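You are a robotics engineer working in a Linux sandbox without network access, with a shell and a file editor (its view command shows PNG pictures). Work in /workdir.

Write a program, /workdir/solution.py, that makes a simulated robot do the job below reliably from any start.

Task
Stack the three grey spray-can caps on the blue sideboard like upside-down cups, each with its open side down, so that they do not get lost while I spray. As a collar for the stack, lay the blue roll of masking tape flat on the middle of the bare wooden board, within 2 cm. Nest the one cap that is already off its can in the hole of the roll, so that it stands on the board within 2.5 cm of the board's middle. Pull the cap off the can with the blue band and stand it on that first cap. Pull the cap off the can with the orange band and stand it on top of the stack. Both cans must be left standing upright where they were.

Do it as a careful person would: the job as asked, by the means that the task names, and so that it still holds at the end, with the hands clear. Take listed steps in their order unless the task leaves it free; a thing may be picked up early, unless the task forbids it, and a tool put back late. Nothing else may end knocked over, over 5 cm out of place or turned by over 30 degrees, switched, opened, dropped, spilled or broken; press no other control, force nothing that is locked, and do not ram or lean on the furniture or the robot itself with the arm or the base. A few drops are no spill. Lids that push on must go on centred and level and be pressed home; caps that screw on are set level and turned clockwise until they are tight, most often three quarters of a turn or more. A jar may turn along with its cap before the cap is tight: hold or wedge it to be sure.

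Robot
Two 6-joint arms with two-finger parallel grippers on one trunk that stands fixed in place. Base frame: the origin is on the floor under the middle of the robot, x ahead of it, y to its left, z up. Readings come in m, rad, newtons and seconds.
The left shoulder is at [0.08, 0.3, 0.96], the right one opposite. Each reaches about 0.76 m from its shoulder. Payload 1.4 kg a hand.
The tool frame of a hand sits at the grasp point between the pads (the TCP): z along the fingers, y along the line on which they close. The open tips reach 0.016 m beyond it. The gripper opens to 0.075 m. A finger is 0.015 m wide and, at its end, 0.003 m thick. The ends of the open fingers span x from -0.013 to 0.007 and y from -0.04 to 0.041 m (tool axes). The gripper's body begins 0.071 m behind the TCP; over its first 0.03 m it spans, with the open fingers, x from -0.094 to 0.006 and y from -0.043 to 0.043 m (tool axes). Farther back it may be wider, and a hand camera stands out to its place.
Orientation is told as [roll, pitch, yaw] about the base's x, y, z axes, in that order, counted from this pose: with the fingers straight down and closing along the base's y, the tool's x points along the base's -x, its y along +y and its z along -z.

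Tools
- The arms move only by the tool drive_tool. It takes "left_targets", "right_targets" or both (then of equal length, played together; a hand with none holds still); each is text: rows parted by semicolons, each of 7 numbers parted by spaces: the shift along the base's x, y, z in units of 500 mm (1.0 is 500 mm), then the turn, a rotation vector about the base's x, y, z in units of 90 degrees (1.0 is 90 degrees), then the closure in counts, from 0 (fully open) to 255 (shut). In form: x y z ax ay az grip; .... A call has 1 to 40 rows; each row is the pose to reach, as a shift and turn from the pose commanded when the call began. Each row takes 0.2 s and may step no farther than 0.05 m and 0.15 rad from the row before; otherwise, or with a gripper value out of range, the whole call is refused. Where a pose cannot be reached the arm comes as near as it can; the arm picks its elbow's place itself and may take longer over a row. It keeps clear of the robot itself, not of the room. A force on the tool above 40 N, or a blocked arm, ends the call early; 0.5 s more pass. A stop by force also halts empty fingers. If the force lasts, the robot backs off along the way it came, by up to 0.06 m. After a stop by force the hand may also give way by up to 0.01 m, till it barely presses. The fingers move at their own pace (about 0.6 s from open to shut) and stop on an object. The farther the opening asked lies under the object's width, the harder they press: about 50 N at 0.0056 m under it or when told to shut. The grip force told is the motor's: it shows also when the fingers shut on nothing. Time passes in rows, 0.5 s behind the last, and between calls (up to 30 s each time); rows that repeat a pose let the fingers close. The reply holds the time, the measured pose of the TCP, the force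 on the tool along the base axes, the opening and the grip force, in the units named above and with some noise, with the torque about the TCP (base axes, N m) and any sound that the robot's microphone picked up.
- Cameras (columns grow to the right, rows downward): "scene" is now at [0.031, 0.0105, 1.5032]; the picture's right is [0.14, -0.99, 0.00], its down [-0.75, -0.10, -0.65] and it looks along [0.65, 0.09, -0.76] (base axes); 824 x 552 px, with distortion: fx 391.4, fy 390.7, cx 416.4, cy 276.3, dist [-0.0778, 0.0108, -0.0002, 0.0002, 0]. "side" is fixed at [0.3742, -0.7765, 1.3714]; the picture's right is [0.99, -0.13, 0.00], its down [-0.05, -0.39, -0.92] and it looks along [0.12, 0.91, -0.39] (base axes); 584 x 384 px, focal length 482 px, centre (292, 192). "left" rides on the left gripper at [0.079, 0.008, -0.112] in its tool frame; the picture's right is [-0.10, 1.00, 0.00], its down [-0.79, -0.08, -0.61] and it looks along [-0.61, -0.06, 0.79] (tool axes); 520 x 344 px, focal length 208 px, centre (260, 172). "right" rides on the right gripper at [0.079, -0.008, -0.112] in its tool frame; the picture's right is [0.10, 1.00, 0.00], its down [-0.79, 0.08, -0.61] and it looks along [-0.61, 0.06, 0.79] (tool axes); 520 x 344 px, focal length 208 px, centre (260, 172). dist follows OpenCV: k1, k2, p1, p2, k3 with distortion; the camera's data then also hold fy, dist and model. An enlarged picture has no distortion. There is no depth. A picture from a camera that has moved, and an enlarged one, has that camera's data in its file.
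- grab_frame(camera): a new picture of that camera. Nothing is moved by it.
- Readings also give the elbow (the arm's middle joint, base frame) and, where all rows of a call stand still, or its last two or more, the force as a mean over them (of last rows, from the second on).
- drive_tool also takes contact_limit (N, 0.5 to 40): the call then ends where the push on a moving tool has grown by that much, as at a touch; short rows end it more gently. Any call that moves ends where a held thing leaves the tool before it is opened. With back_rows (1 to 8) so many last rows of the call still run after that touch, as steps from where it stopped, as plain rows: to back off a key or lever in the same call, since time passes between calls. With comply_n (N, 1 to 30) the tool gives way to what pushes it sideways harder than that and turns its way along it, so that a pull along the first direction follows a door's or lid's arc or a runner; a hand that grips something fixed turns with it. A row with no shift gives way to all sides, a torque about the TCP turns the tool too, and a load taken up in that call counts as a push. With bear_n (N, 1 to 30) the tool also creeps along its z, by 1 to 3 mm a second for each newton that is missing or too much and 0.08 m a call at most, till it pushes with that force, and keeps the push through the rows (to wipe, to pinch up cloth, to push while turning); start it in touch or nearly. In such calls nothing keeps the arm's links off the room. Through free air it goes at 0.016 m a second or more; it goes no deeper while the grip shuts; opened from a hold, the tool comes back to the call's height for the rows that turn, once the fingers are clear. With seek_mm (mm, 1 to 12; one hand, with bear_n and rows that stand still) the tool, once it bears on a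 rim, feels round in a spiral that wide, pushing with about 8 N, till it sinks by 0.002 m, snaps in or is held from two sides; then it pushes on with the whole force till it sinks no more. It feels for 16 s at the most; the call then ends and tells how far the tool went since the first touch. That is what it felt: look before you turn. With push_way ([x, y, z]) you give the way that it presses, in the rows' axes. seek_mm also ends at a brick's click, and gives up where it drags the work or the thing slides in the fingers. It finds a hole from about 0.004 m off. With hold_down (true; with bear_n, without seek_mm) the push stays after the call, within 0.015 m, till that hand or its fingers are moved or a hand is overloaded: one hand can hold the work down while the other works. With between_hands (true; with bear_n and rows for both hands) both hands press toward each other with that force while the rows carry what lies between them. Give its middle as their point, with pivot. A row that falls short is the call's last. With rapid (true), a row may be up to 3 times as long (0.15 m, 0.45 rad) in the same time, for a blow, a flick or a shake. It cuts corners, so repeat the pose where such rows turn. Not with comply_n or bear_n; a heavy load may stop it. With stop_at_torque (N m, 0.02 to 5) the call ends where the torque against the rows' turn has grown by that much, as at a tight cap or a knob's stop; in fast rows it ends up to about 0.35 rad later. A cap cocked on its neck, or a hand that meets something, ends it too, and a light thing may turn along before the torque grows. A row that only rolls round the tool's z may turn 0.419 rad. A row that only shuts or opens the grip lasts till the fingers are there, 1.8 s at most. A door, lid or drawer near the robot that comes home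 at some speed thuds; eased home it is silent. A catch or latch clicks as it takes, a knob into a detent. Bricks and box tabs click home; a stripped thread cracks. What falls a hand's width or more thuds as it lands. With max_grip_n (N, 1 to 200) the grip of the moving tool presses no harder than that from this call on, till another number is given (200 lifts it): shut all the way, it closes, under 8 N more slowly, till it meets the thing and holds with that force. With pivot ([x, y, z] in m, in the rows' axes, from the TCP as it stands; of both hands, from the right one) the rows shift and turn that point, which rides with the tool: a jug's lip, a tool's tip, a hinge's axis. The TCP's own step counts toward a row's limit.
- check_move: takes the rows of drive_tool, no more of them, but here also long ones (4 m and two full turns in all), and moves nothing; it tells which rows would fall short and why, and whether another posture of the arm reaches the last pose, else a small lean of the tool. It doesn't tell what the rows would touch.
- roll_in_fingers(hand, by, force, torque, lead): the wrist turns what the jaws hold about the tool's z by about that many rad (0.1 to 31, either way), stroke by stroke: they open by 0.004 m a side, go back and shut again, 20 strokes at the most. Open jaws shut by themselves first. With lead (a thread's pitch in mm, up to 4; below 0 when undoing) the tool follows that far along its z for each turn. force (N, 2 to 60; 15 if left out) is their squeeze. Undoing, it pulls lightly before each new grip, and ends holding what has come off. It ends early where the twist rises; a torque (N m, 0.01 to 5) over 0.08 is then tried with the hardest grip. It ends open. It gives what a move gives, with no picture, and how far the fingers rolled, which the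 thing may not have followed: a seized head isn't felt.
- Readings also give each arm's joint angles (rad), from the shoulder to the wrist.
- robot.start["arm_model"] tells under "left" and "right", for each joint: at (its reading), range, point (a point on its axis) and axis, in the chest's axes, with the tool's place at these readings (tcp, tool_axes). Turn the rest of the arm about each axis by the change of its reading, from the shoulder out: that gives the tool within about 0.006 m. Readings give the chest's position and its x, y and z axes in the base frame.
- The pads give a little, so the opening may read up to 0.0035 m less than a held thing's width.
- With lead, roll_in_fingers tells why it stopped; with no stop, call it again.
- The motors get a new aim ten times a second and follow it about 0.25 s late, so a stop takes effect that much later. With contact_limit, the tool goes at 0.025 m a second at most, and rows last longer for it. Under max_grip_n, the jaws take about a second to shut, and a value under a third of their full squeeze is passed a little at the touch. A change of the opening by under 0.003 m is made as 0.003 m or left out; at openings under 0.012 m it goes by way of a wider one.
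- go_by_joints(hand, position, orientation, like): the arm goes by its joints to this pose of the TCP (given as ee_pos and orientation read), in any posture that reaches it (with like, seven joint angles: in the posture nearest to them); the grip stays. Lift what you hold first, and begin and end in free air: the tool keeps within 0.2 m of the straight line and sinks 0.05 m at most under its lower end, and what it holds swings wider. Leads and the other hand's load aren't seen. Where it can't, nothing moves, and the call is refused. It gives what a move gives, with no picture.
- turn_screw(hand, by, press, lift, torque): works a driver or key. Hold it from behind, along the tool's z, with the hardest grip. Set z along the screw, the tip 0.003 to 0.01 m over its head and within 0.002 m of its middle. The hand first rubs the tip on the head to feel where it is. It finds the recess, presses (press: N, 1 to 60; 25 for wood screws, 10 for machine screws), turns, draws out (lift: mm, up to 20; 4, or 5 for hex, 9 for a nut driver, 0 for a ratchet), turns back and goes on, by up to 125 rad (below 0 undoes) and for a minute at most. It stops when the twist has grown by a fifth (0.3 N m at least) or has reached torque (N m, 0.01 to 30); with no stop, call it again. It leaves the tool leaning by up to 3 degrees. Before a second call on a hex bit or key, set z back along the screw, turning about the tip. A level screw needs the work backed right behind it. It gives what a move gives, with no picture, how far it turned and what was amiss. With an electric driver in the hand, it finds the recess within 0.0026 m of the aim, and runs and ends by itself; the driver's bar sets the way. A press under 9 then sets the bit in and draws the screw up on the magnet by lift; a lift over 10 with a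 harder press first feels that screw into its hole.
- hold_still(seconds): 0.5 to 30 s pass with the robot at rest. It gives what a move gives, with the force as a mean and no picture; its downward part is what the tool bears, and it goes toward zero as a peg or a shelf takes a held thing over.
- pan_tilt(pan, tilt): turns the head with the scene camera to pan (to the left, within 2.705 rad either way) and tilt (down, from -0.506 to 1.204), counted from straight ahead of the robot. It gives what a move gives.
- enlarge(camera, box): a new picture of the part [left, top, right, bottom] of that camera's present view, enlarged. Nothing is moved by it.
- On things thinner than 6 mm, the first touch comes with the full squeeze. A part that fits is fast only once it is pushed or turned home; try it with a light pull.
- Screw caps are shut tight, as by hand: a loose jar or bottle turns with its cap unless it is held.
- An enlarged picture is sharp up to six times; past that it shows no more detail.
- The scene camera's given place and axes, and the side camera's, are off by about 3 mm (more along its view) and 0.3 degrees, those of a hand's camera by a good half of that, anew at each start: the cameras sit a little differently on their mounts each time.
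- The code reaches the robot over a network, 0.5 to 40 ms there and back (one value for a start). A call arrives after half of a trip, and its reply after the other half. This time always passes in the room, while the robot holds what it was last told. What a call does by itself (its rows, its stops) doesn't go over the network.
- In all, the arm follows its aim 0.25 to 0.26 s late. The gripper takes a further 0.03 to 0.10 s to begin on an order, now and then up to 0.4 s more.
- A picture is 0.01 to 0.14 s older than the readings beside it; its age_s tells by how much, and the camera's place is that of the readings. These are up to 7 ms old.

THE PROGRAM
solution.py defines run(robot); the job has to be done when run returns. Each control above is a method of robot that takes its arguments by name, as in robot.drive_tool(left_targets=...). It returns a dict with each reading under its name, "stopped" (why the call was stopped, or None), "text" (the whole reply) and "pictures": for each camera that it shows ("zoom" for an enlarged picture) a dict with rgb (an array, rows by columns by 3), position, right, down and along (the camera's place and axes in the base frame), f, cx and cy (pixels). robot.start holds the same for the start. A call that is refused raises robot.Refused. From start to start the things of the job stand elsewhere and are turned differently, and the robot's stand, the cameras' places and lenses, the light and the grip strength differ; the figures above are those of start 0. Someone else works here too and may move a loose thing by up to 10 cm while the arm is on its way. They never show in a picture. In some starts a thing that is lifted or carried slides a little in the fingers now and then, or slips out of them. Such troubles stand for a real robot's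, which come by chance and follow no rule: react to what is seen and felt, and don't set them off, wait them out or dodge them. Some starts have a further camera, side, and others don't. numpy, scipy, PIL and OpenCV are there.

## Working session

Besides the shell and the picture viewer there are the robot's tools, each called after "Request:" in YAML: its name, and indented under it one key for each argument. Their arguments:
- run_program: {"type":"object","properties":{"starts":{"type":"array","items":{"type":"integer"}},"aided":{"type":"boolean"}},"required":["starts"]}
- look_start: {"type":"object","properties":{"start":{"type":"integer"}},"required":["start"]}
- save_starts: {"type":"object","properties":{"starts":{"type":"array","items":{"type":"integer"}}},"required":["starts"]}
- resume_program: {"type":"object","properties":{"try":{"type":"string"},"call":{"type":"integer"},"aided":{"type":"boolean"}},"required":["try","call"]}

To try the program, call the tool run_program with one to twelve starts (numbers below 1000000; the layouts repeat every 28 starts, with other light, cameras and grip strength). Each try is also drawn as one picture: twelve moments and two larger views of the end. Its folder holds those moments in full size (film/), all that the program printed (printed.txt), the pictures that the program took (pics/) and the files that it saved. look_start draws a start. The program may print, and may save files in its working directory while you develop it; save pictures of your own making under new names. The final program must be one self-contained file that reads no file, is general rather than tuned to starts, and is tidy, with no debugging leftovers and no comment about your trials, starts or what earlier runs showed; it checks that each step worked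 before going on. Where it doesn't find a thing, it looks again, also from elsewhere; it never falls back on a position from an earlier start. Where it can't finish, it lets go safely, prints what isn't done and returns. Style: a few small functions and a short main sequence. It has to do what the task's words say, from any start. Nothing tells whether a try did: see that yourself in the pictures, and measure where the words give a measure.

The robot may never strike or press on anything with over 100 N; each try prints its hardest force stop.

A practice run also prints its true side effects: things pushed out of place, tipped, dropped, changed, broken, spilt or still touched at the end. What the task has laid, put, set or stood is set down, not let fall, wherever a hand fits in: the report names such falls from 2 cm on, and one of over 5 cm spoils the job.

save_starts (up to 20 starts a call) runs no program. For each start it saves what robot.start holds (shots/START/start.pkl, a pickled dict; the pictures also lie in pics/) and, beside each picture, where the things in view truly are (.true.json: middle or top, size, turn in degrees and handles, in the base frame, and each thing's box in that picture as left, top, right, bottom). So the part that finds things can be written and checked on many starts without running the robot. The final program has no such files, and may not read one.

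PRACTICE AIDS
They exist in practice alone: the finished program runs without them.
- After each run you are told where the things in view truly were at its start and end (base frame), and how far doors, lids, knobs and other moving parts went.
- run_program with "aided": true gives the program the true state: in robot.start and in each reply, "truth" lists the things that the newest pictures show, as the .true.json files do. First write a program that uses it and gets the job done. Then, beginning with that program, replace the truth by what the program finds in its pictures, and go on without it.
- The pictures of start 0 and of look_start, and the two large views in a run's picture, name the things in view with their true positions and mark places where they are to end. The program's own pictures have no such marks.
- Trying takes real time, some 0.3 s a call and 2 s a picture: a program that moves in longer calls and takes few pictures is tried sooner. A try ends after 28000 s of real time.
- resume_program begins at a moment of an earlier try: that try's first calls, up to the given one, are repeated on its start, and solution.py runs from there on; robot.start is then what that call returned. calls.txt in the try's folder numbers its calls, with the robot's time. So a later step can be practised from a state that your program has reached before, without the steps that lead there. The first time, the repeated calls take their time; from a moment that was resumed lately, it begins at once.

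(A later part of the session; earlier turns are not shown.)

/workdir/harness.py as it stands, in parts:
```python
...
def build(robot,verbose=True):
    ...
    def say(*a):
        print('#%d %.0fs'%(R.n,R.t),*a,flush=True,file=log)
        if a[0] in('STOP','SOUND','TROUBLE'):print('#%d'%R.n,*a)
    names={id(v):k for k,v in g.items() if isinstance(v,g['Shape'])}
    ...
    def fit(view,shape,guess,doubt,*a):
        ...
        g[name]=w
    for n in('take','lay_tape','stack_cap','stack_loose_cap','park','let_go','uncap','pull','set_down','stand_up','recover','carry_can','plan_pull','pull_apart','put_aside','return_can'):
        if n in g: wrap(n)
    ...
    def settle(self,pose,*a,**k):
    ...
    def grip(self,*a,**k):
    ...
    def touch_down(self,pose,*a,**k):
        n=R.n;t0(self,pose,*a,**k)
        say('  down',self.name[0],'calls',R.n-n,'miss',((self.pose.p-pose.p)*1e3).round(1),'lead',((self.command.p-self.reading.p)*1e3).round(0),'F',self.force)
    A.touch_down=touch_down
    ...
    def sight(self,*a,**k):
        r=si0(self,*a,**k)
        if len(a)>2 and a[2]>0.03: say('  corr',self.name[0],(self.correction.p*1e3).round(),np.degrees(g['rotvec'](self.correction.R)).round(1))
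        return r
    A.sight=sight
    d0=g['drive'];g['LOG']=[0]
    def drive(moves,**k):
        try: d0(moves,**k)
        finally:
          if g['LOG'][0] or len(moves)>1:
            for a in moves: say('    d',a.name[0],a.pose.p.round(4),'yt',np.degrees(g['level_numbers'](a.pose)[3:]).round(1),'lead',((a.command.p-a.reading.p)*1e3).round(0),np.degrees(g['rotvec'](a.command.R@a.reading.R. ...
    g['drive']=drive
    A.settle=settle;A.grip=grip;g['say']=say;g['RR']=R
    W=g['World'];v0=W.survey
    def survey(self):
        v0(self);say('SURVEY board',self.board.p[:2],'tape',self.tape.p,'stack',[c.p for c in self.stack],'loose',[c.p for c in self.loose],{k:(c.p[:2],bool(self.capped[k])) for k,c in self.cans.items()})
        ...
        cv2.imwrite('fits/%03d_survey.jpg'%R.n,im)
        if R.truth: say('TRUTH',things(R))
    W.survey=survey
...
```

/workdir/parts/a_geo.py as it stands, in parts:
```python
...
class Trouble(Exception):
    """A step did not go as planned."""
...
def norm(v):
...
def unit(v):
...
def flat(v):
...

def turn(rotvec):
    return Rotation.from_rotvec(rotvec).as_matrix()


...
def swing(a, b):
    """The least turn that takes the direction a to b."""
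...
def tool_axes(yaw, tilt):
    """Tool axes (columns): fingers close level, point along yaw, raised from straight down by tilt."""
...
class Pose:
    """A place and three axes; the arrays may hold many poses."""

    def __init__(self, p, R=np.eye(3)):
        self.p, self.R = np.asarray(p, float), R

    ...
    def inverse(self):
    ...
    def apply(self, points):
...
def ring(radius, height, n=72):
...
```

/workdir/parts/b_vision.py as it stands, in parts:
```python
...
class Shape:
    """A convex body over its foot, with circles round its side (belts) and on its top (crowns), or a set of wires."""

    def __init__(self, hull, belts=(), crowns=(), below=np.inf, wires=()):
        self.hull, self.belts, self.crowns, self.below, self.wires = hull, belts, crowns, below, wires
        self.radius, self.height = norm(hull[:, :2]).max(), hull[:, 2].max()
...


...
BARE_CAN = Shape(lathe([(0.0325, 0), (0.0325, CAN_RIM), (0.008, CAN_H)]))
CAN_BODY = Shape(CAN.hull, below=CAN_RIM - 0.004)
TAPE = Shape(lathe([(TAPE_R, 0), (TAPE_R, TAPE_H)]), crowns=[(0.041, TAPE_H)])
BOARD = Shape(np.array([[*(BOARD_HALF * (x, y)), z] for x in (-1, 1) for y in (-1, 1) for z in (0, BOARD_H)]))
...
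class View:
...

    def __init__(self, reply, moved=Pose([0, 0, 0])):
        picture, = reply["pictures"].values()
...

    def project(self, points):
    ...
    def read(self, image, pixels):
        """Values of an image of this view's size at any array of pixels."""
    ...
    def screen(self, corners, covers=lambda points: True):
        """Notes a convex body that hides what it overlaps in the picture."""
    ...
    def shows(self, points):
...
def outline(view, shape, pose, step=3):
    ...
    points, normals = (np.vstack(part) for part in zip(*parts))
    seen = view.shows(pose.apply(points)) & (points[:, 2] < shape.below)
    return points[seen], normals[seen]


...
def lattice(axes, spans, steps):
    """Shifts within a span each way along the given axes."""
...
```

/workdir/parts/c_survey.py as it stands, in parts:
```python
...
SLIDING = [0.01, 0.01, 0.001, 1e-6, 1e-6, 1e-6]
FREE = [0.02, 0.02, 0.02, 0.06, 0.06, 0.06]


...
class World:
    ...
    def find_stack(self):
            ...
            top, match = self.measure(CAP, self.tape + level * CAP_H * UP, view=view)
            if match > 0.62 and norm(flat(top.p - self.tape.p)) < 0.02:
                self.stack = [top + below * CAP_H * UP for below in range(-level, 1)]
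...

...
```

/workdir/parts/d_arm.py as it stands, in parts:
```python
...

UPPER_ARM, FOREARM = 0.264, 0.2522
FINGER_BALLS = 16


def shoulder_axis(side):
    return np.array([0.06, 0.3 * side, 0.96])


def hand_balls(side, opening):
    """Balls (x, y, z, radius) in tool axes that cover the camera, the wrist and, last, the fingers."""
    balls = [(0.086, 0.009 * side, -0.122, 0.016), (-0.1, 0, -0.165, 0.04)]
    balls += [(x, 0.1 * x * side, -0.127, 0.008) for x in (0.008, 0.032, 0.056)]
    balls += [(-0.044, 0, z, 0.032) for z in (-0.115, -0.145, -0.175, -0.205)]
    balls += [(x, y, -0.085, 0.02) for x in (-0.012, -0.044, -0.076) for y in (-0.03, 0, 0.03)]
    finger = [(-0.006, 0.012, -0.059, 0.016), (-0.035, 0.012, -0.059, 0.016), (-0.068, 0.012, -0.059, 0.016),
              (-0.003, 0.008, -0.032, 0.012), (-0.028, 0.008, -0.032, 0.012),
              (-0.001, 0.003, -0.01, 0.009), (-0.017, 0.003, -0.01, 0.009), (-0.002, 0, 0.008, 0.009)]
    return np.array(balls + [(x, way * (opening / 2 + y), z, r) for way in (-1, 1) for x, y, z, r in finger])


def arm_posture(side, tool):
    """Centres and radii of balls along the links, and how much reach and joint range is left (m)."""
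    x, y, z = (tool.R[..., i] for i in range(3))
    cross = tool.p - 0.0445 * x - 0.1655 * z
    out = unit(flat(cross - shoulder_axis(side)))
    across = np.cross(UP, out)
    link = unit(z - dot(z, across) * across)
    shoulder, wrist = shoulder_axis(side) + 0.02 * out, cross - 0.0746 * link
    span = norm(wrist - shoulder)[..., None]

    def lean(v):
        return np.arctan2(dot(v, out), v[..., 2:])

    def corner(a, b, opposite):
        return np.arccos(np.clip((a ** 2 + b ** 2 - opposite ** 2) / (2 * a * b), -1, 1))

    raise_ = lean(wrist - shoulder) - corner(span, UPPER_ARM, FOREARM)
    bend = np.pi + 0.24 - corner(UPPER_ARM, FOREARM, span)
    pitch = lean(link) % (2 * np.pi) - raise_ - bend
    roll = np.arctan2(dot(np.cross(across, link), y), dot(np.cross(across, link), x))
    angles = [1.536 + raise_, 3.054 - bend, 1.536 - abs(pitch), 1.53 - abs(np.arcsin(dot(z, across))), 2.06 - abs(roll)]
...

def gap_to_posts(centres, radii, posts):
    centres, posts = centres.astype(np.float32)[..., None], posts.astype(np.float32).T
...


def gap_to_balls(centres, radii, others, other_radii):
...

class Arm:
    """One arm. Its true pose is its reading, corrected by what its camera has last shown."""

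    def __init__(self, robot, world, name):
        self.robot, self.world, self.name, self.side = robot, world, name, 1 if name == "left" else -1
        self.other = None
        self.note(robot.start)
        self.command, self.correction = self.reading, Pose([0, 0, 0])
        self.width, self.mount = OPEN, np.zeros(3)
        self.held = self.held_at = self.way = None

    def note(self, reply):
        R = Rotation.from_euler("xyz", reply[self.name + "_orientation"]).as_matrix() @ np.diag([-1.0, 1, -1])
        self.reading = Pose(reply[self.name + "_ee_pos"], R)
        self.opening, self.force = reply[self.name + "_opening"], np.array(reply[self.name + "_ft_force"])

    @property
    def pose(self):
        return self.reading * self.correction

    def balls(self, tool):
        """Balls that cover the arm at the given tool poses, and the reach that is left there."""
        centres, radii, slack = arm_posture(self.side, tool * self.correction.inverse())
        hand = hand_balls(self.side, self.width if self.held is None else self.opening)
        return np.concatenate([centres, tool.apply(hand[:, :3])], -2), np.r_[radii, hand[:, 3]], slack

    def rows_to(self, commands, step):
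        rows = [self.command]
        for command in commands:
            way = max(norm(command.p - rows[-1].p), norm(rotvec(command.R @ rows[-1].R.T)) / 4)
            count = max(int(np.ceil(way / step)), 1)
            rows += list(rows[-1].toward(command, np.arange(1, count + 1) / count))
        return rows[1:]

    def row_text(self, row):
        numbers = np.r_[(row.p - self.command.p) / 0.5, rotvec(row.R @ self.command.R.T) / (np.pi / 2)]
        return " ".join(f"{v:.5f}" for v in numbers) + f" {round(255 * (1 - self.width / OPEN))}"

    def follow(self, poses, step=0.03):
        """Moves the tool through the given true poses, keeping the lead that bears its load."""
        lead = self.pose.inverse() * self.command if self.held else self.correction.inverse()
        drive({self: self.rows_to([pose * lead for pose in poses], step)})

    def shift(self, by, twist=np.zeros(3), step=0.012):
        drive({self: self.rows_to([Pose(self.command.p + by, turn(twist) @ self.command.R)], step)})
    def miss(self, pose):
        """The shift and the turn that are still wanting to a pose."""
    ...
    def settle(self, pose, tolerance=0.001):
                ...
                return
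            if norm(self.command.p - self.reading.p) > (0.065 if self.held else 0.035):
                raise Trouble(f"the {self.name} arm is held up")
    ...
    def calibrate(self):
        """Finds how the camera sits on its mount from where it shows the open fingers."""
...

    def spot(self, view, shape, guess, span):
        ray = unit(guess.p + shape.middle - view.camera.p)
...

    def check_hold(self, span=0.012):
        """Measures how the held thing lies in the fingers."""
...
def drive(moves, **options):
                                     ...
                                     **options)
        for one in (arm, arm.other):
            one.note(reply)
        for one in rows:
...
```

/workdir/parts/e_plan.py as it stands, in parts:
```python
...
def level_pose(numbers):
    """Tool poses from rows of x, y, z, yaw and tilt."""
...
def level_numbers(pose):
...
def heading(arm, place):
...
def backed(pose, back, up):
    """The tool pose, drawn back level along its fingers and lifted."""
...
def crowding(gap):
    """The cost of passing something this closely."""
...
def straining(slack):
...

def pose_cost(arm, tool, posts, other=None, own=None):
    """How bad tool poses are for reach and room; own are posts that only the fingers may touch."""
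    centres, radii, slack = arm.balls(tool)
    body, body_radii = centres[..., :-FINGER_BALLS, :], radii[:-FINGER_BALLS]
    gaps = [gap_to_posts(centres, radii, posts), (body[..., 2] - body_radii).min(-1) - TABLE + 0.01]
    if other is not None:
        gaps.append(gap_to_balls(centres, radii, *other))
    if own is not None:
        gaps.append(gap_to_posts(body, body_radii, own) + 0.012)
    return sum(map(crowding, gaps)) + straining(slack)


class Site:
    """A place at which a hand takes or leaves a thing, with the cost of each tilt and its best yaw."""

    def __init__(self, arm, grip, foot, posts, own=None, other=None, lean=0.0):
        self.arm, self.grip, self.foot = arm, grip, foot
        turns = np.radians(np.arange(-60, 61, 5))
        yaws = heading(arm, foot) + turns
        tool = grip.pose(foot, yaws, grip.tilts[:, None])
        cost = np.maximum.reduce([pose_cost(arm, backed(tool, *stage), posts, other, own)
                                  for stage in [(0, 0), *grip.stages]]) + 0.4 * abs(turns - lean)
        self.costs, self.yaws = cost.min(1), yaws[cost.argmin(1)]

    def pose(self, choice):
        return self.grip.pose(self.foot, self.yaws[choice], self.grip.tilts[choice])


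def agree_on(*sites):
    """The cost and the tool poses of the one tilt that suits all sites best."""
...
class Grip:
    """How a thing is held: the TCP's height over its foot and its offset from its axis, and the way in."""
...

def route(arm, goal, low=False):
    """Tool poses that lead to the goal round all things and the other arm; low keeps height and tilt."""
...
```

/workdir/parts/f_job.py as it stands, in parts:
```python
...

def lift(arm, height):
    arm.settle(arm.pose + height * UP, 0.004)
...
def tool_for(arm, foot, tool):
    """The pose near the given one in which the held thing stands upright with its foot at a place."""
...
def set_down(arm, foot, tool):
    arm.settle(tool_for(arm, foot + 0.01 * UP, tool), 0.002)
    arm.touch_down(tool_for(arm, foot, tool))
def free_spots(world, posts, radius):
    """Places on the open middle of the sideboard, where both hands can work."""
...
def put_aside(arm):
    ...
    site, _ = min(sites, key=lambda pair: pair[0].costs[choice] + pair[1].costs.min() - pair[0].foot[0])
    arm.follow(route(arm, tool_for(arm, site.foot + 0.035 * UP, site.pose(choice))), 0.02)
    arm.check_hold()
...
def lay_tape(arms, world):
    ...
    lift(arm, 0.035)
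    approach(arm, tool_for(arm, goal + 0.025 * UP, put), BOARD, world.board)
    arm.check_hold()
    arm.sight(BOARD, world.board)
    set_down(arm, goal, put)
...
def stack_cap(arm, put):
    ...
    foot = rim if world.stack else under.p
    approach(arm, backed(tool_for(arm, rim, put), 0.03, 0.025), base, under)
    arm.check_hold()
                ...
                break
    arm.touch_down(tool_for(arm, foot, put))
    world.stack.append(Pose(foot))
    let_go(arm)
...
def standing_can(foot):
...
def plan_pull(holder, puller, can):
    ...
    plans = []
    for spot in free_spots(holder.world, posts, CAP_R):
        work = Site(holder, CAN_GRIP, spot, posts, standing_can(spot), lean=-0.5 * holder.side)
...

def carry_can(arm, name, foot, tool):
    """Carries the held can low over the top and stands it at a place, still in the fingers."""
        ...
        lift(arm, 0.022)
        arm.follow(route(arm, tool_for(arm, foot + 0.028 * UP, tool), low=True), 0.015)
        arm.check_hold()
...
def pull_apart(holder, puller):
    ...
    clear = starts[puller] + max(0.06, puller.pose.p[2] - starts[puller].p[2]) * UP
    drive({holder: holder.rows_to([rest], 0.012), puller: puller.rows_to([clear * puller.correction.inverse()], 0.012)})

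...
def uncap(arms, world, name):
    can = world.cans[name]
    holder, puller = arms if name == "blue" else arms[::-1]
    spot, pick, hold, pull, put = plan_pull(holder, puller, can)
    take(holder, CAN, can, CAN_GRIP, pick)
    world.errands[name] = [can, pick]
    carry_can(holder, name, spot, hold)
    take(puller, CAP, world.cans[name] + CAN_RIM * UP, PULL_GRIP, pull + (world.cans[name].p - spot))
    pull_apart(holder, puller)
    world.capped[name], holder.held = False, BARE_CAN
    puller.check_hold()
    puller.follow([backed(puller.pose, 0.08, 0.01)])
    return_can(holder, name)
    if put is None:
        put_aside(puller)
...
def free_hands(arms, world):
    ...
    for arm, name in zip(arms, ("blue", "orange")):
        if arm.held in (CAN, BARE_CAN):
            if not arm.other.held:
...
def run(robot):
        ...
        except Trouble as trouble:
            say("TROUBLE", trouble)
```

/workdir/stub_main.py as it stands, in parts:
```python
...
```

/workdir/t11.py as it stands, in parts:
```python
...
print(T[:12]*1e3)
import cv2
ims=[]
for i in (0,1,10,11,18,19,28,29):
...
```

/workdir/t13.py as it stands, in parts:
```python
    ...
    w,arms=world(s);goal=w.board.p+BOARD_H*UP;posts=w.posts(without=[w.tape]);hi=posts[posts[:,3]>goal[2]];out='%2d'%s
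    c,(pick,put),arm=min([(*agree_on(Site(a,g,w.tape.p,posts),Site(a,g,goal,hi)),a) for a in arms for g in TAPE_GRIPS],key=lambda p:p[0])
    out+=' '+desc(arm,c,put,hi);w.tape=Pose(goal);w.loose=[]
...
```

```bash
cd /workdir; cp -r parts parts_v1; python3 - <<'EOF'
def sub(p,a,b,n=1):
    s=open(p).read();assert s.count(a)>=1,(p,a);open(p,'w').write(s.replace(a,b) if n==0 else s.replace(a,b,n))
def between(p,a,b,new):
    s=open(p).read();i=s.index(a);j=s.index(b,i) if b else len(s);open(p,'w').write(s[:i]+new+s[j:])
A,B,C,D,E,F=['parts/'+n+'.py' for n in 'a_geo b_vision c_survey d_arm e_plan f_job'.split()]
sub(A,'''def turn(rotvec):
    return Rotation.from_rotvec(rotvec).as_matrix()''','''def turn(vector):
    return Rotation.from_rotvec(vector.reshape(-1, 3)).as_matrix().reshape(vector.shape + (3,))''')
sub(A,'''    def __init__(self, p, R=np.eye(3)):''','''    def __init__(self, p=(0, 0, 0), R=np.eye(3)):''')
for p in (B,D): sub(p,'Pose([0, 0, 0])','Pose()',0)
sub(B,'''    def __init__(self, hull, belts=(), crowns=(), below=np.inf, wires=()):
        self.hull, self.belts, self.crowns, self.below, self.wires = hull, belts, crowns, below, wires''','''    def __init__(self, hull, belts=(), crowns=(), wires=(), shown=(-1, 1)):
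        self.hull, self.belts, self.crowns, self.wires, self.shown = hull, belts, crowns, wires, shown''')
sub(B,'CAN_BODY = Shape(CAN.hull, below=CAN_RIM - 0.004)','''CAN_BODY = Shape(CAN.hull, shown=(-1, CAN_RIM - 0.004))
CAN_TOP = Shape(CAN.hull, CAN.belts, shown=(CAN_RIM - 0.01, 1))''')
sub(B,'''    seen = view.shows(pose.apply(points)) & (points[:, 2] < shape.below)''','''    seen = view.shows(pose.apply(points)) & (points[:, 2] > shape.shown[0]) & (points[:, 2] < shape.shown[1])''')
sub(C,'FREE = [0.02, 0.02, 0.02, 0.06, 0.06, 0.06]','FREE = [0.02, 0.02, 0.02, 0.06, 0.06, 0.06]\nUNTURNED = [0.02, 0.02, 0.02, 1e-6, 1e-6, 1e-6]')
sub(C,'''            if match > 0.62 and norm(flat(top.p - self.tape.p)) < 0.02:''','''            grey = self.view.read(self.maps["grey"], self.view.project(top.apply(ring(0.015, CAP_H, 12)))).mean()
            if match > 0.62 and grey > 0.15 and norm(flat(top.p - self.tape.p)) < 0.012 + 0.008 * level:''')

between(D,'UPPER_ARM, FOREARM','def gap_to_posts','''UPPER_ARM, FOREARM = 0.264, 0.2522
LINK_RADII = [0.045, 0.045, 0.05, 0.038, 0.034, 0.035, 0.036, 0.038, 0.04, 0.042]
FINGER = [(-0.006, 0.012, -0.059, 0.016), (-0.032, 0.012, -0.059, 0.016), (-0.058, 0.012, -0.059, 0.016),
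          (-0.082, 0.012, -0.06, 0.016), (-0.003, 0.008, -0.032, 0.012), (-0.028, 0.008, -0.034, 0.012),
          (-0.001, 0.003, -0.01, 0.009), (-0.017, 0.003, -0.01, 0.009), (-0.002, 0, 0.008, 0.009)]
JOINT_DOUBT = np.array([0.015, 0.035, 0.035, 0.04, 0.04, 0.04])


def shoulder_axis(side):
    return np.array([0.06, 0.3 * side, 0.96])


def hand_balls(side, opening):
    """Balls (x, y, z, radius) in tool axes that cover, first, the camera, then the wrist and, last, the fingers."""
    balls = [(0.086, 0.009 * side, -0.122, 0.016), (-0.1, 0, -0.165, 0.04)]
    balls += [(x, 0.1 * x * side, -0.127, 0.008) for x in (0.008, 0.032, 0.056)]
    balls += [(-0.044, 0, z, 0.032) for z in (-0.115, -0.145, -0.175, -0.205)]
    balls += [(x, y, -0.085, 0.02) for x in (-0.012, -0.044, -0.076) for y in (-0.03, 0, 0.03)]
    return np.array(balls + [(x, way * (opening / 2 + y), z, r) for way in (-1, 1) for x, y, z, r in FINGER])


def arm_joints(side, tool):
    """For tool poses: a point on each joint's axis, these axes, and how much reach and joint range is left (m)."""
    x, y, z = (tool.R[..., i] for i in range(3))
    cross = tool.p - 0.0445 * x - 0.1655 * z
    out = unit(flat(cross - shoulder_axis(side)))
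    across = np.cross(UP, out)
    link = unit(z - dot(z, across) * across)
    swivel = np.cross(across, link)
    shoulder, wrist = shoulder_axis(side) + 0.02 * out, cross - 0.0746 * link
    span = norm(wrist - shoulder)[..., None]

    def lean(v):
        return np.arctan2(dot(v, out), v[..., 2:])

    def corner(a, b, opposite):
        return np.arccos(np.clip((a ** 2 + b ** 2 - opposite ** 2) / (2 * a * b), -1, 1))

    rise = lean(wrist - shoulder) - corner(span, UPPER_ARM, FOREARM)
    bend = np.pi + 0.24 - corner(UPPER_ARM, FOREARM, span)
    pitch = lean(link) % (2 * np.pi) - rise - bend
    roll = np.arctan2(dot(swivel, y), dot(swivel, x))
    spare = [1.536 + rise, 3.054 - bend, 1.536 - abs(pitch), 1.53 - abs(np.arcsin(dot(z, across))), 2.06 - abs(roll)]
    slack = np.minimum(UPPER_ARM + FOREARM - span, 0.1 * np.minimum.reduce(spare))[..., 0]
    elbow = shoulder + UPPER_ARM * (np.sin(rise) * out + np.cos(rise) * UP)
    points = [shoulder - 0.02 * out, shoulder, elbow, wrist, cross, cross]
    return np.stack(points, -2), np.stack([UP + 0 * z, across, across, across, swivel, z], -2), slack


''')
between(D,'class Arm:','    def rows_to','''class Arm:
    """One arm. Its true pose is its reading, corrected by its joints' offsets and by its camera's last sight."""

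    def __init__(self, robot, world, name):
        self.robot, self.world, self.name, self.side = robot, world, name, 1 if name == "left" else -1
        self.other = None
        self.note(robot.start)
        self.forget()
        self.command, self.width, self.mount = self.reading, OPEN, np.zeros(3)
        self.held = self.held_at = self.way = None

    def forget(self):
        self.offsets, self.certainty, self.correction = np.zeros(6), np.diag(JOINT_DOUBT ** -2), Pose()

    def note(self, reply):
        R = Rotation.from_euler("xyz", reply[self.name + "_orientation"]).as_matrix() @ np.diag([-1.0, 1, -1])
        self.reading, self.opening = Pose(reply[self.name + "_ee_pos"], R), reply[self.name + "_opening"]

    def bent(self, tool, offsets):
        points, axes, _ = arm_joints(self.side, tool)
        turns = offsets[:, None] * axes
        return Pose(tool.p + np.cross(turns, tool.p[..., None, :] - points).sum(-2), turn(turns.sum(-2)) @ tool.R)

    @property
    def pose(self):
        return self.bent(self.reading, self.offsets) * self.correction

    def read_as(self, tool):
        """The reading at which the tool truly has this pose."""
        return self.bent(tool * self.correction.inverse(), -self.offsets)

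    def balls(self, tool):
        """Balls that cover the arm at the given tool poses, and the reach that is left there."""
        points, _, slack = arm_joints(self.side, self.read_as(tool))
        shoulder, elbow, wrist = (points[..., i:i + 1, :] for i in (1, 2, 3))
        hand = hand_balls(self.side, self.width if self.held is None else self.opening)
        centres = [shoulder + np.c_[[0.53, 0.76, 1]] * (elbow - shoulder),
                   wrist + np.c_[0:0.95:7j] * (elbow - wrist), tool.apply(hand[:, :3])]
        off_trunk = (centres[2][..., 0, ::2] - [0.17, 0.98]).max(-1)
        return np.concatenate(centres, -2), np.r_[LINK_RADII, hand[:, 3]], np.minimum(slack, off_trunk)

''')
between(D,'    def follow(self','    def shift(self','''    def follow(self, poses, step=0.03):
        """Moves the tool through the given true poses, keeping the lead that bears a can."""
        lead = self.reading.inverse() * self.command if self.held in CANS else Pose()
        drive({self: self.rows_to([self.read_as(pose) * lead for pose in poses], step)})

''')
sub(D,'(0.065 if self.held else 0.035)','(0.075 if self.held in CANS else 0.035)')
sub(B,'TAPE = Shape(','CANS = (CAN, BARE_CAN)\nTAPE = Shape(')
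between(D,'    def spot(self','    def check_hold','''    def spot(self, view, shape, guess, span, doubt=FREE):
        ray = unit(guess.p + shape.middle - view.camera.p)
        across = unit(np.cross(ray, view.camera.R[:, 1]))
        grain = 0.009 * norm(guess.p + shape.middle - view.camera.p)
        shifts = lattice([across, np.cross(ray, across), ray], [span, span, 0.8 * span], [grain, grain, 4 * grain])
        return fit(view, shape, guess, doubt, shifts)

    def look_at(self, shape, pose, span):
        """Where a standing thing seems to be from this hand; a can shows too little of itself to tell its lean."""
        view = self.view()
        self.world.screen(view, shape, pose)
        if self.held:
            view.screen((self.pose * self.held_at).apply(self.held.hull))
        seen, match = self.spot(view, shape, pose, span, UNTURNED if shape.height > CAN_RIM else FREE)
        if match < 0.55 or norm(seen.p - pose.p) > 1.5 * span:
            raise Trouble(f"the {self.name} hand does not see the thing where it was")
        return seen

    def learn(self, shape, pose):
        """Improves the joints' offsets by a look at a thing that stands at a known place."""
        seen = self.look_at(shape, pose, 0.045)
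        points, axes, _ = arm_joints(self.side, self.reading)
        noise = np.array([0.004, 0.004, 0.004, 0.017, 0.017])
        effect = np.c_[np.cross(axes, seen.p - points), np.cross(axes, UP)[:, :2]] / noise
        self.certainty += effect @ effect.T
        self.offsets += np.linalg.solve(self.certainty, effect @ (np.r_[pose.p - seen.p, -seen.R[:2, 2]] / noise))

    def sight(self, shape, pose, span=0.012):
        """Corrects the arm's pose by a thing that stands at a known place; returns how far the tool was off."""
        seen, before = self.look_at(shape, pose, span), self.pose
        true = Pose(pose.p, swing(seen.R[:, 2], pose.R[:, 2])) * Pose(-seen.p) * before
        self.correction = self.correction * before.inverse() * true
        return norm(true.p - before.p)

''')
between(D,'        for one in (arm, arm.other):\n            one.note',None,'''        leads = {one: one.command.p - one.reading.p for one in rows}
        for one in (arm, arm.other):
            one.note(reply)
        short = "out of reach" in reply["text"]
        for one in rows:
            if "commanded pose is now the measured" in reply["text"]:
                one.command = one.reading
            else:
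                one.command = one.reading + leads[one] if short or reply["stopped"] else rows[one][-1]
        if reply["stopped"]:
            raise Trouble(reply["stopped"])
        if short:
            return
''')

between(E,'def pose_cost','def agree_on','''def pose_cost(arm, tool, posts, other=None, own=None):
    """How bad tool poses are for reach and room; own are posts that only the fingers may touch."""
    centres, radii, slack = arm.balls(tool)
    body, body_radii = centres[..., :-2 * len(FINGER), :], radii[:-2 * len(FINGER)]
    gaps = [gap_to_posts(centres, radii, posts), (body[..., 2] - body_radii).min(-1) - TABLE + 0.01]
    if other is not None:
        gaps.append(gap_to_balls(centres, radii, *other))
    if own is not None:
        gaps.append(gap_to_posts(body, body_radii, own) + 0.012)
    return sum(map(crowding, gaps)) + straining(slack)


class Site:
    """A place at which a hand takes or leaves a thing, with the cost of each tilt and its best yaw."""

    def __init__(self, arm, grip, foot, posts, own=None, other=None, facing=None, leeway=60, stages=None):
        self.arm, self.grip, self.foot = arm, grip, foot
        turns = np.radians(np.arange(-leeway, leeway + 1, 5))
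        yaws = turns + (heading(arm, foot) if facing is None else facing)
        tool = grip.pose(foot, yaws, grip.tilts[:, None])
        cost = np.maximum.reduce([pose_cost(arm, backed(tool, *stage), posts, other, own)
                                  for stage in [(0, 0), *(stages or grip.stages)]]) + 0.4 * abs(turns)
        self.costs, self.yaws = cost.min(1), yaws[cost.argmin(1)]

    def pose(self, choice):
        return self.grip.pose(self.foot, self.yaws[choice], self.grip.tilts[choice])


''')
between(E,'def route(',None,'''def passage_cost(arm, numbers):
    """How bad it is to pass through poses, for the arm and for what it holds."""
    tool, posts = level_pose(numbers), arm.world.posts()
    cost = pose_cost(arm, tool, posts, arm.other.balls(arm.other.pose)[:2]) + crowding(tool.p[..., 2] - TABLE - 0.02)
    if arm.held:
        load = (tool * arm.held_at).apply(ring(arm.held.radius - 0.01, 0.01, 8))
        cost += crowding(gap_to_posts(load, 0.012, posts)) + crowding(load[..., 2].min(-1) - TABLE - 0.005)
    return cost


def improve_stops(arm, stops, random):
    """Shifts the stops between the ends of a way at random, as long as that makes it better."""
    spread = np.array([0.08, 0.08, 0.08, 0.25, 0 if arm.held else 0.15])
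    for scale in (1, 1, 0.6, 0.4, 0.25, 0.15):
        ways = np.repeat(stops[None], 60, 0)
        ways[1:, 1:-1] += scale * spread * random.normal(size=(59, 2, 5)) * (random.random((59, 2, 5)) < 0.6)
        legs = np.diff(ways, axis=1)
        cost = passage_cost(arm, ways[:, :-1, None] + np.c_[0.125:1:8j] * legs[:, :, None])
        stops = ways[(norm(legs * [1, 1, 1, 0.15, 0.15]) * (1 + 10 * cost.mean(2))).sum(1).argmin()]
    return stops


def route(arm, goal, random=np.random.default_rng(0)):
    """Tool poses that lead to the goal round all things and the other arm."""
    start, end = level_numbers(arm.pose), level_numbers(goal)
    for height, share in [(0, 0.25), (0.15, 0.1), (0.06, 0.25), (0.25, 0), (0, 0.33)]:
        stops = start + np.c_[[0, share, 1 - share, 1]] * (end - start)
        stops[1:3, 2] = np.maximum(stops[1:3, 2], min(start[2], end[2]) + height)
        stops = improve_stops(arm, stops, random)
        numbers = np.vstack([np.linspace(a, b, int(norm((b - a) * [1, 1, 1, 0.25, 0.25]) / 0.024) + 1, endpoint=False)
                             for a, b in zip(stops, stops[1:])] + [end])
        cost = passage_cost(arm, numbers)
        if cost.max() < max(cost[0], cost[-1]) + 1.2:
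            return list(level_pose(numbers[1:-1])) + [goal]
    raise Trouble(f"there is no clear way for the {arm.name} arm")


def travel(arm, goal, step=0.03):
    """Takes the hand elsewhere, where its camera's last sight no longer holds."""
    arm.correction = Pose()
    arm.follow(route(arm, goal), step)
''')

between(F,'TAPE_GRIPS','def lift(','''TAPE_GRIPS = [Grip(0.023, (30, 70), 45, [(0.015, 0.055), (0, 0.026)], way * 0.047, 0.042, 30, (0.012, 0.03))
              for way in (1, -1)]
LOOSE_GRIP = Grip(0.045, (46, 70), 56, [(0.06, 0.04), (0.03, 0.012)], force=15, back=0.003)
PULL_GRIP = Grip(0.036, (44, 60), 54, [(0.07, 0.015), (0.035, 0.003)], force=200, back=0.003)
CAN_GRIP = Grip(0.11, (82, 88), 86, [(0.075, 0.02), (0.04, 0.005)], force=200)
HOVER = Grip(0.13, (40, 60), 50, [], back=0.06)


def park_pose(arm):
    place = np.array([0.3, 0.42 * arm.side, 1.08])
    return Pose(place, tool_axes(heading(arm, place), 1.05))


def unfold(arms):
    """Lifts both hands from between the things and takes them out of the head camera's way."""
    drive({arm: arm.rows_to([Pose([*arm.pose.p[:2], 1.07], tool_axes(0, 0.6)), park_pose(arm)], 0.025) for arm in arms})
    for arm in arms:
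        arm.calibrate()


def park(arm):
    if norm(arm.pose.p - park_pose(arm).p) > 0.05:
        travel(arm, park_pose(arm))


def take_bearings(arm):
    """Learns the offsets of the joints from looks at the roll and the board in several postures."""
    world = arm.world
    arm.forget()
    for shape, thing, lean in [(TAPE, world.tape, 0), (TAPE, world.tape, -0.8), (TAPE, world.tape, 0.6),
                               (BOARD, world.board, 0)]:
        facing = heading(arm, thing.p) + lean * arm.side
        cost, (tool,) = agree_on(Site(arm, HOVER, thing.p, world.posts(), facing=facing, leeway=20 if lean else 40))
        if cost < 0.6 or not arm.offsets.any():
            travel(arm, tool)
            arm.learn(shape, thing)
    park(arm)


def approach(arm, tool, shape, thing):
    """Goes to a pose short of a thing and sees from there where it truly is."""
    travel(arm, tool)
    if arm.held:
        arm.check_hold()
    arm.sight(shape, thing, 0.025)


def shut_on(arm, shape, thing, grip, tool):
    """Steers the fingers round a thing by the hand's camera and shuts them."""
    arm.width = grip.width
    approach(arm, backed(tool, *grip.stages[0]), shape, thing)
    arm.way = grip
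    for stage in [*grip.stages[1:], (0, 0)]:
        for _ in range(3):
            arm.settle(backed(tool, *stage), 0.0015)
            if arm.sight(shape, thing) < 0.002:
                break
    arm.grip(0, grip.force)
    if not grip.holds[0] < arm.opening < grip.holds[1]:
        raise Trouble("the fingers did not shut on the thing")


def take(arm, shape, thing, grip, tool):
    shut_on(arm, shape, thing, grip, tool)
    arm.held, arm.held_at = shape, arm.pose.inverse() * thing
    arm.check_hold()


''')
sub(F,'''    arm.settle(tool_for(arm, foot + 0.01 * UP, tool), 0.002)''','''    arm.settle(tool_for(arm, foot + 0.012 * UP, tool), 0.0025)''')
sub(F,'''    arm.follow(route(arm, tool_for(arm, site.foot + 0.035 * UP, site.pose(choice))), 0.02)''','''    travel(arm, tool_for(arm, site.foot + 0.035 * UP, site.pose(choice)), 0.02)''')
sub(F,'''    approach(arm, tool_for(arm, goal + 0.025 * UP, put), BOARD, world.board)
    arm.check_hold()
''','''    approach(arm, backed(tool_for(arm, goal, put), 0.03, 0.04), BOARD, world.board)
    arm.settle(tool_for(arm, goal + 0.02 * UP, put), 0.003)
    arm.check_hold()
''')
between(F,'    approach(arm, backed(tool_for(arm, rim, put), 0.03, 0.025)','    arm.touch_down(tool_for(arm, foot, put))\n    world.stack','''    approach(arm, backed(tool_for(arm, rim, put), 0.06, 0.035), base, under)
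    for gap, tolerance in [(0.022, 0.006), (0.012 if world.stack else 0.007, 0.002)]:
        for _ in range(5):
            arm.settle(tool_for(arm, rim + gap * UP, put), 0.6 * tolerance)
            arm.check_hold()
            arm.sight(base, under)
            if norm(arm.miss(tool_for(arm, rim + gap * UP, put))[0]) < tolerance:
                break
''')
between(F,'    for spot in free_spots(holder.world','def carry_can','''    for spot, yaw in product(free_spots(holder.world, posts, CAP_R), -holder.side * np.radians([65, 80, 95])):
        work = Site(holder, CAN_GRIP, spot, posts, standing_can(spot), facing=yaw, leeway=0, stages=[(0, 0.03)])
        cost, (pick, hold) = agree_on(home, work)
        cap = Site(puller, PULL_GRIP, spot + CAN_RIM * UP, posts, other=holder.balls(hold)[:2],
                   facing=yaw + holder.side * np.pi, leeway=35, stages=[*PULL_GRIP.stages, (0, 0.07)])
        more, (pull, put) = agree_on(cap, stack if direct else cap)
        plans.append((cost + more + 2 * norm(spot - can.p), spot, pick, hold, pull, put if direct else None))
    return min(plans, key=lambda plan: plan[0])[1:]


''')
sub(A,'import cv2\n','from itertools import product\n\nimport cv2\n')
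sub(F,'tool), low=True), 0.015)','tool)), 0.015)')
sub(F,'puller.rows_to([clear * puller.correction.inverse()], 0.012)','puller.rows_to([puller.read_as(clear)], 0.012)')
between(F,'    take(puller, CAP, world.cans[name] + CAN_RIM','    return_can(holder, name)\n    if put','''    can = world.cans[name]
    shut_on(puller, CAN_TOP, can, PULL_GRIP, pull + (can.p - spot))
    puller.held, puller.held_at = CAP, puller.pose.inverse() * (can + CAN_RIM * UP)
    pull_apart(holder, puller)
    world.capped[name], holder.held = False, BARE_CAN
    puller.check_hold()
    aside = can.p + [0, 0.13 * puller.side, 0.26]
    travel(puller, Pose(aside, tool_axes(heading(puller, aside), level_numbers(pull)[4])))
''')
sub(F,'arm.held in (CAN, BARE_CAN)','arm.held in CANS')
sub(F,'say("TROUBLE", trouble)','print("TROUBLE", trouble)')
H='harness.py'
sub(H,"'F',self.force)","'F',R.last[self.name+'_ft_force'])")
sub(H,"'F',a.force,a.opening)","'F',R.last.get(a.name+'_ft_force'),a.opening)")
sub(H,"len(a)>2 and a[2]>0.03","len(a)>2")
sub(H,"    A.sight=sight\n","""    A.sight=sight
    l0=A.learn
    def learn(self,*a):
        l0(self,*a);say('  offsets',self.name[0],np.degrees(self.offsets).round(1))
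    A.learn=learn
    r0=g['route']
    def route(arm,goal,*a):
        t=time.process_time();P=r0(arm,goal,*a);c=g['passage_cost'](arm,np.array([g['level_numbers'](p) for p in [arm.pose]+P]))
        say('  route',arm.name[0],goal.p.round(3),np.degrees(g['level_numbers'](goal)[3:]).round(),'n',len(P),'cost %.1f %.1f %.1f'%(c[0],c.max(),c[-1]),'cpu %.1f'%(time.process_time()-t));return P
    g['route']=route;g['print']=say
""")
sub(H,"if a[0] in('STOP','SOUND','TROUBLE'):print('#%d'%R.n,*a)","if a[0] in('STOP','TROUBLE') or a[0][0] in 'TN' and a[0]!='TRUTH' or a[0]=='SOUND' and 'pop' not in a[1]:print('#%d'%R.n,*[str(x)[:110] for x in a])")
sub(H,"for n in('take',","for n in('shut_on','take_bearings',")
sub(H,"        if R.truth: say('TRUTH'","        if R.truth: say('TRUTH'")
EOF
cat t13.py; cp stub_main.py solution.py
```

```text
from dev2 import *
globals().update(load('a_geo','b_vision','c_survey','d_arm','e_plan','f_job'))
from t6 import lay
import lib_truth
class Rb: start=lib_truth.start(0)
def world(s):
    b,o,lid,tape,bd,cl,edge=lay(s);w=World(None);T=lib_truth.truth(s)
    yaw=np.radians([t['yaw'] for t in T if t['name']=='bare sample board'][0])
    w.board=Pose([*bd,.8],turn(yaw*UP));w.tape=Pose([*tape,.8]);w.loose=[Pose([*lid,.8])]
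    w.cans={'blue':Pose([*b,.8]),'orange':Pose([*o,.8])};w.capped={'blue':True,'orange':True};w.clutter=[tuple(c) for c in cl]
    w.front=min(b[0],o[0],lid[0],tape[0])
    arms=Arm(Rb,w,'left'),Arm(Rb,w,'right');arms[0].other,arms[1].other=arms[::-1]
    for a in arms:a.reading=a.command=park_pose(a)
    return w,arms
def desc(arm,cost,tool,posts):
    c,r,sl=arm.balls(tool);n=level_numbers(tool)
    return '%s c%4.1f y%3d t%2d s%3d g%3d f%3d'%(arm.name[0],min(cost,99),np.degrees(n[3]-heading(arm,tool.p)),np.degrees(n[4]).round(),sl*1e3,gap_to_posts(c,r,posts)*1e3,((c[:-16,2]-r[:-16]).min()-.8)*1e3)
if __name__=='__main__':
  a=world(0)[1][0];print(a.balls(level_pose(np.array([.65,-.071,.904,np.radians(-32),np.radians(59)])))[2])
  for s in range(28):
    w,arms=world(s);goal=w.board.p+BOARD_H*UP;posts=w.posts(without=[w.tape]);hi=posts[posts[:,3]>goal[2]];out='%2d'%s
    c,(pick,put),arm=min([(*agree_on(Site(a,g,w.tape.p,posts),Site(a,g,goal,hi)),a) for a in arms for g in TAPE_GRIPS],key=lambda p:p[0])
    out+=' '+desc(arm,c,put,hi);w.tape=Pose(goal);w.loose=[]
    for lv in range(3):
        c,(put,),arm=min([(*agree_on(stack_site(a,LOOSE_GRIP)),a) for a in arms],key=lambda p:p[0])
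        out+=' | '+desc(arm,c,put,w.posts(without=w.stack+[w.tape]));w.stack.append(Pose(goal+lv*CAP_H*UP))
        if lv<2:w.capped[['blue','orange'][lv]]=False
    print(out)
```

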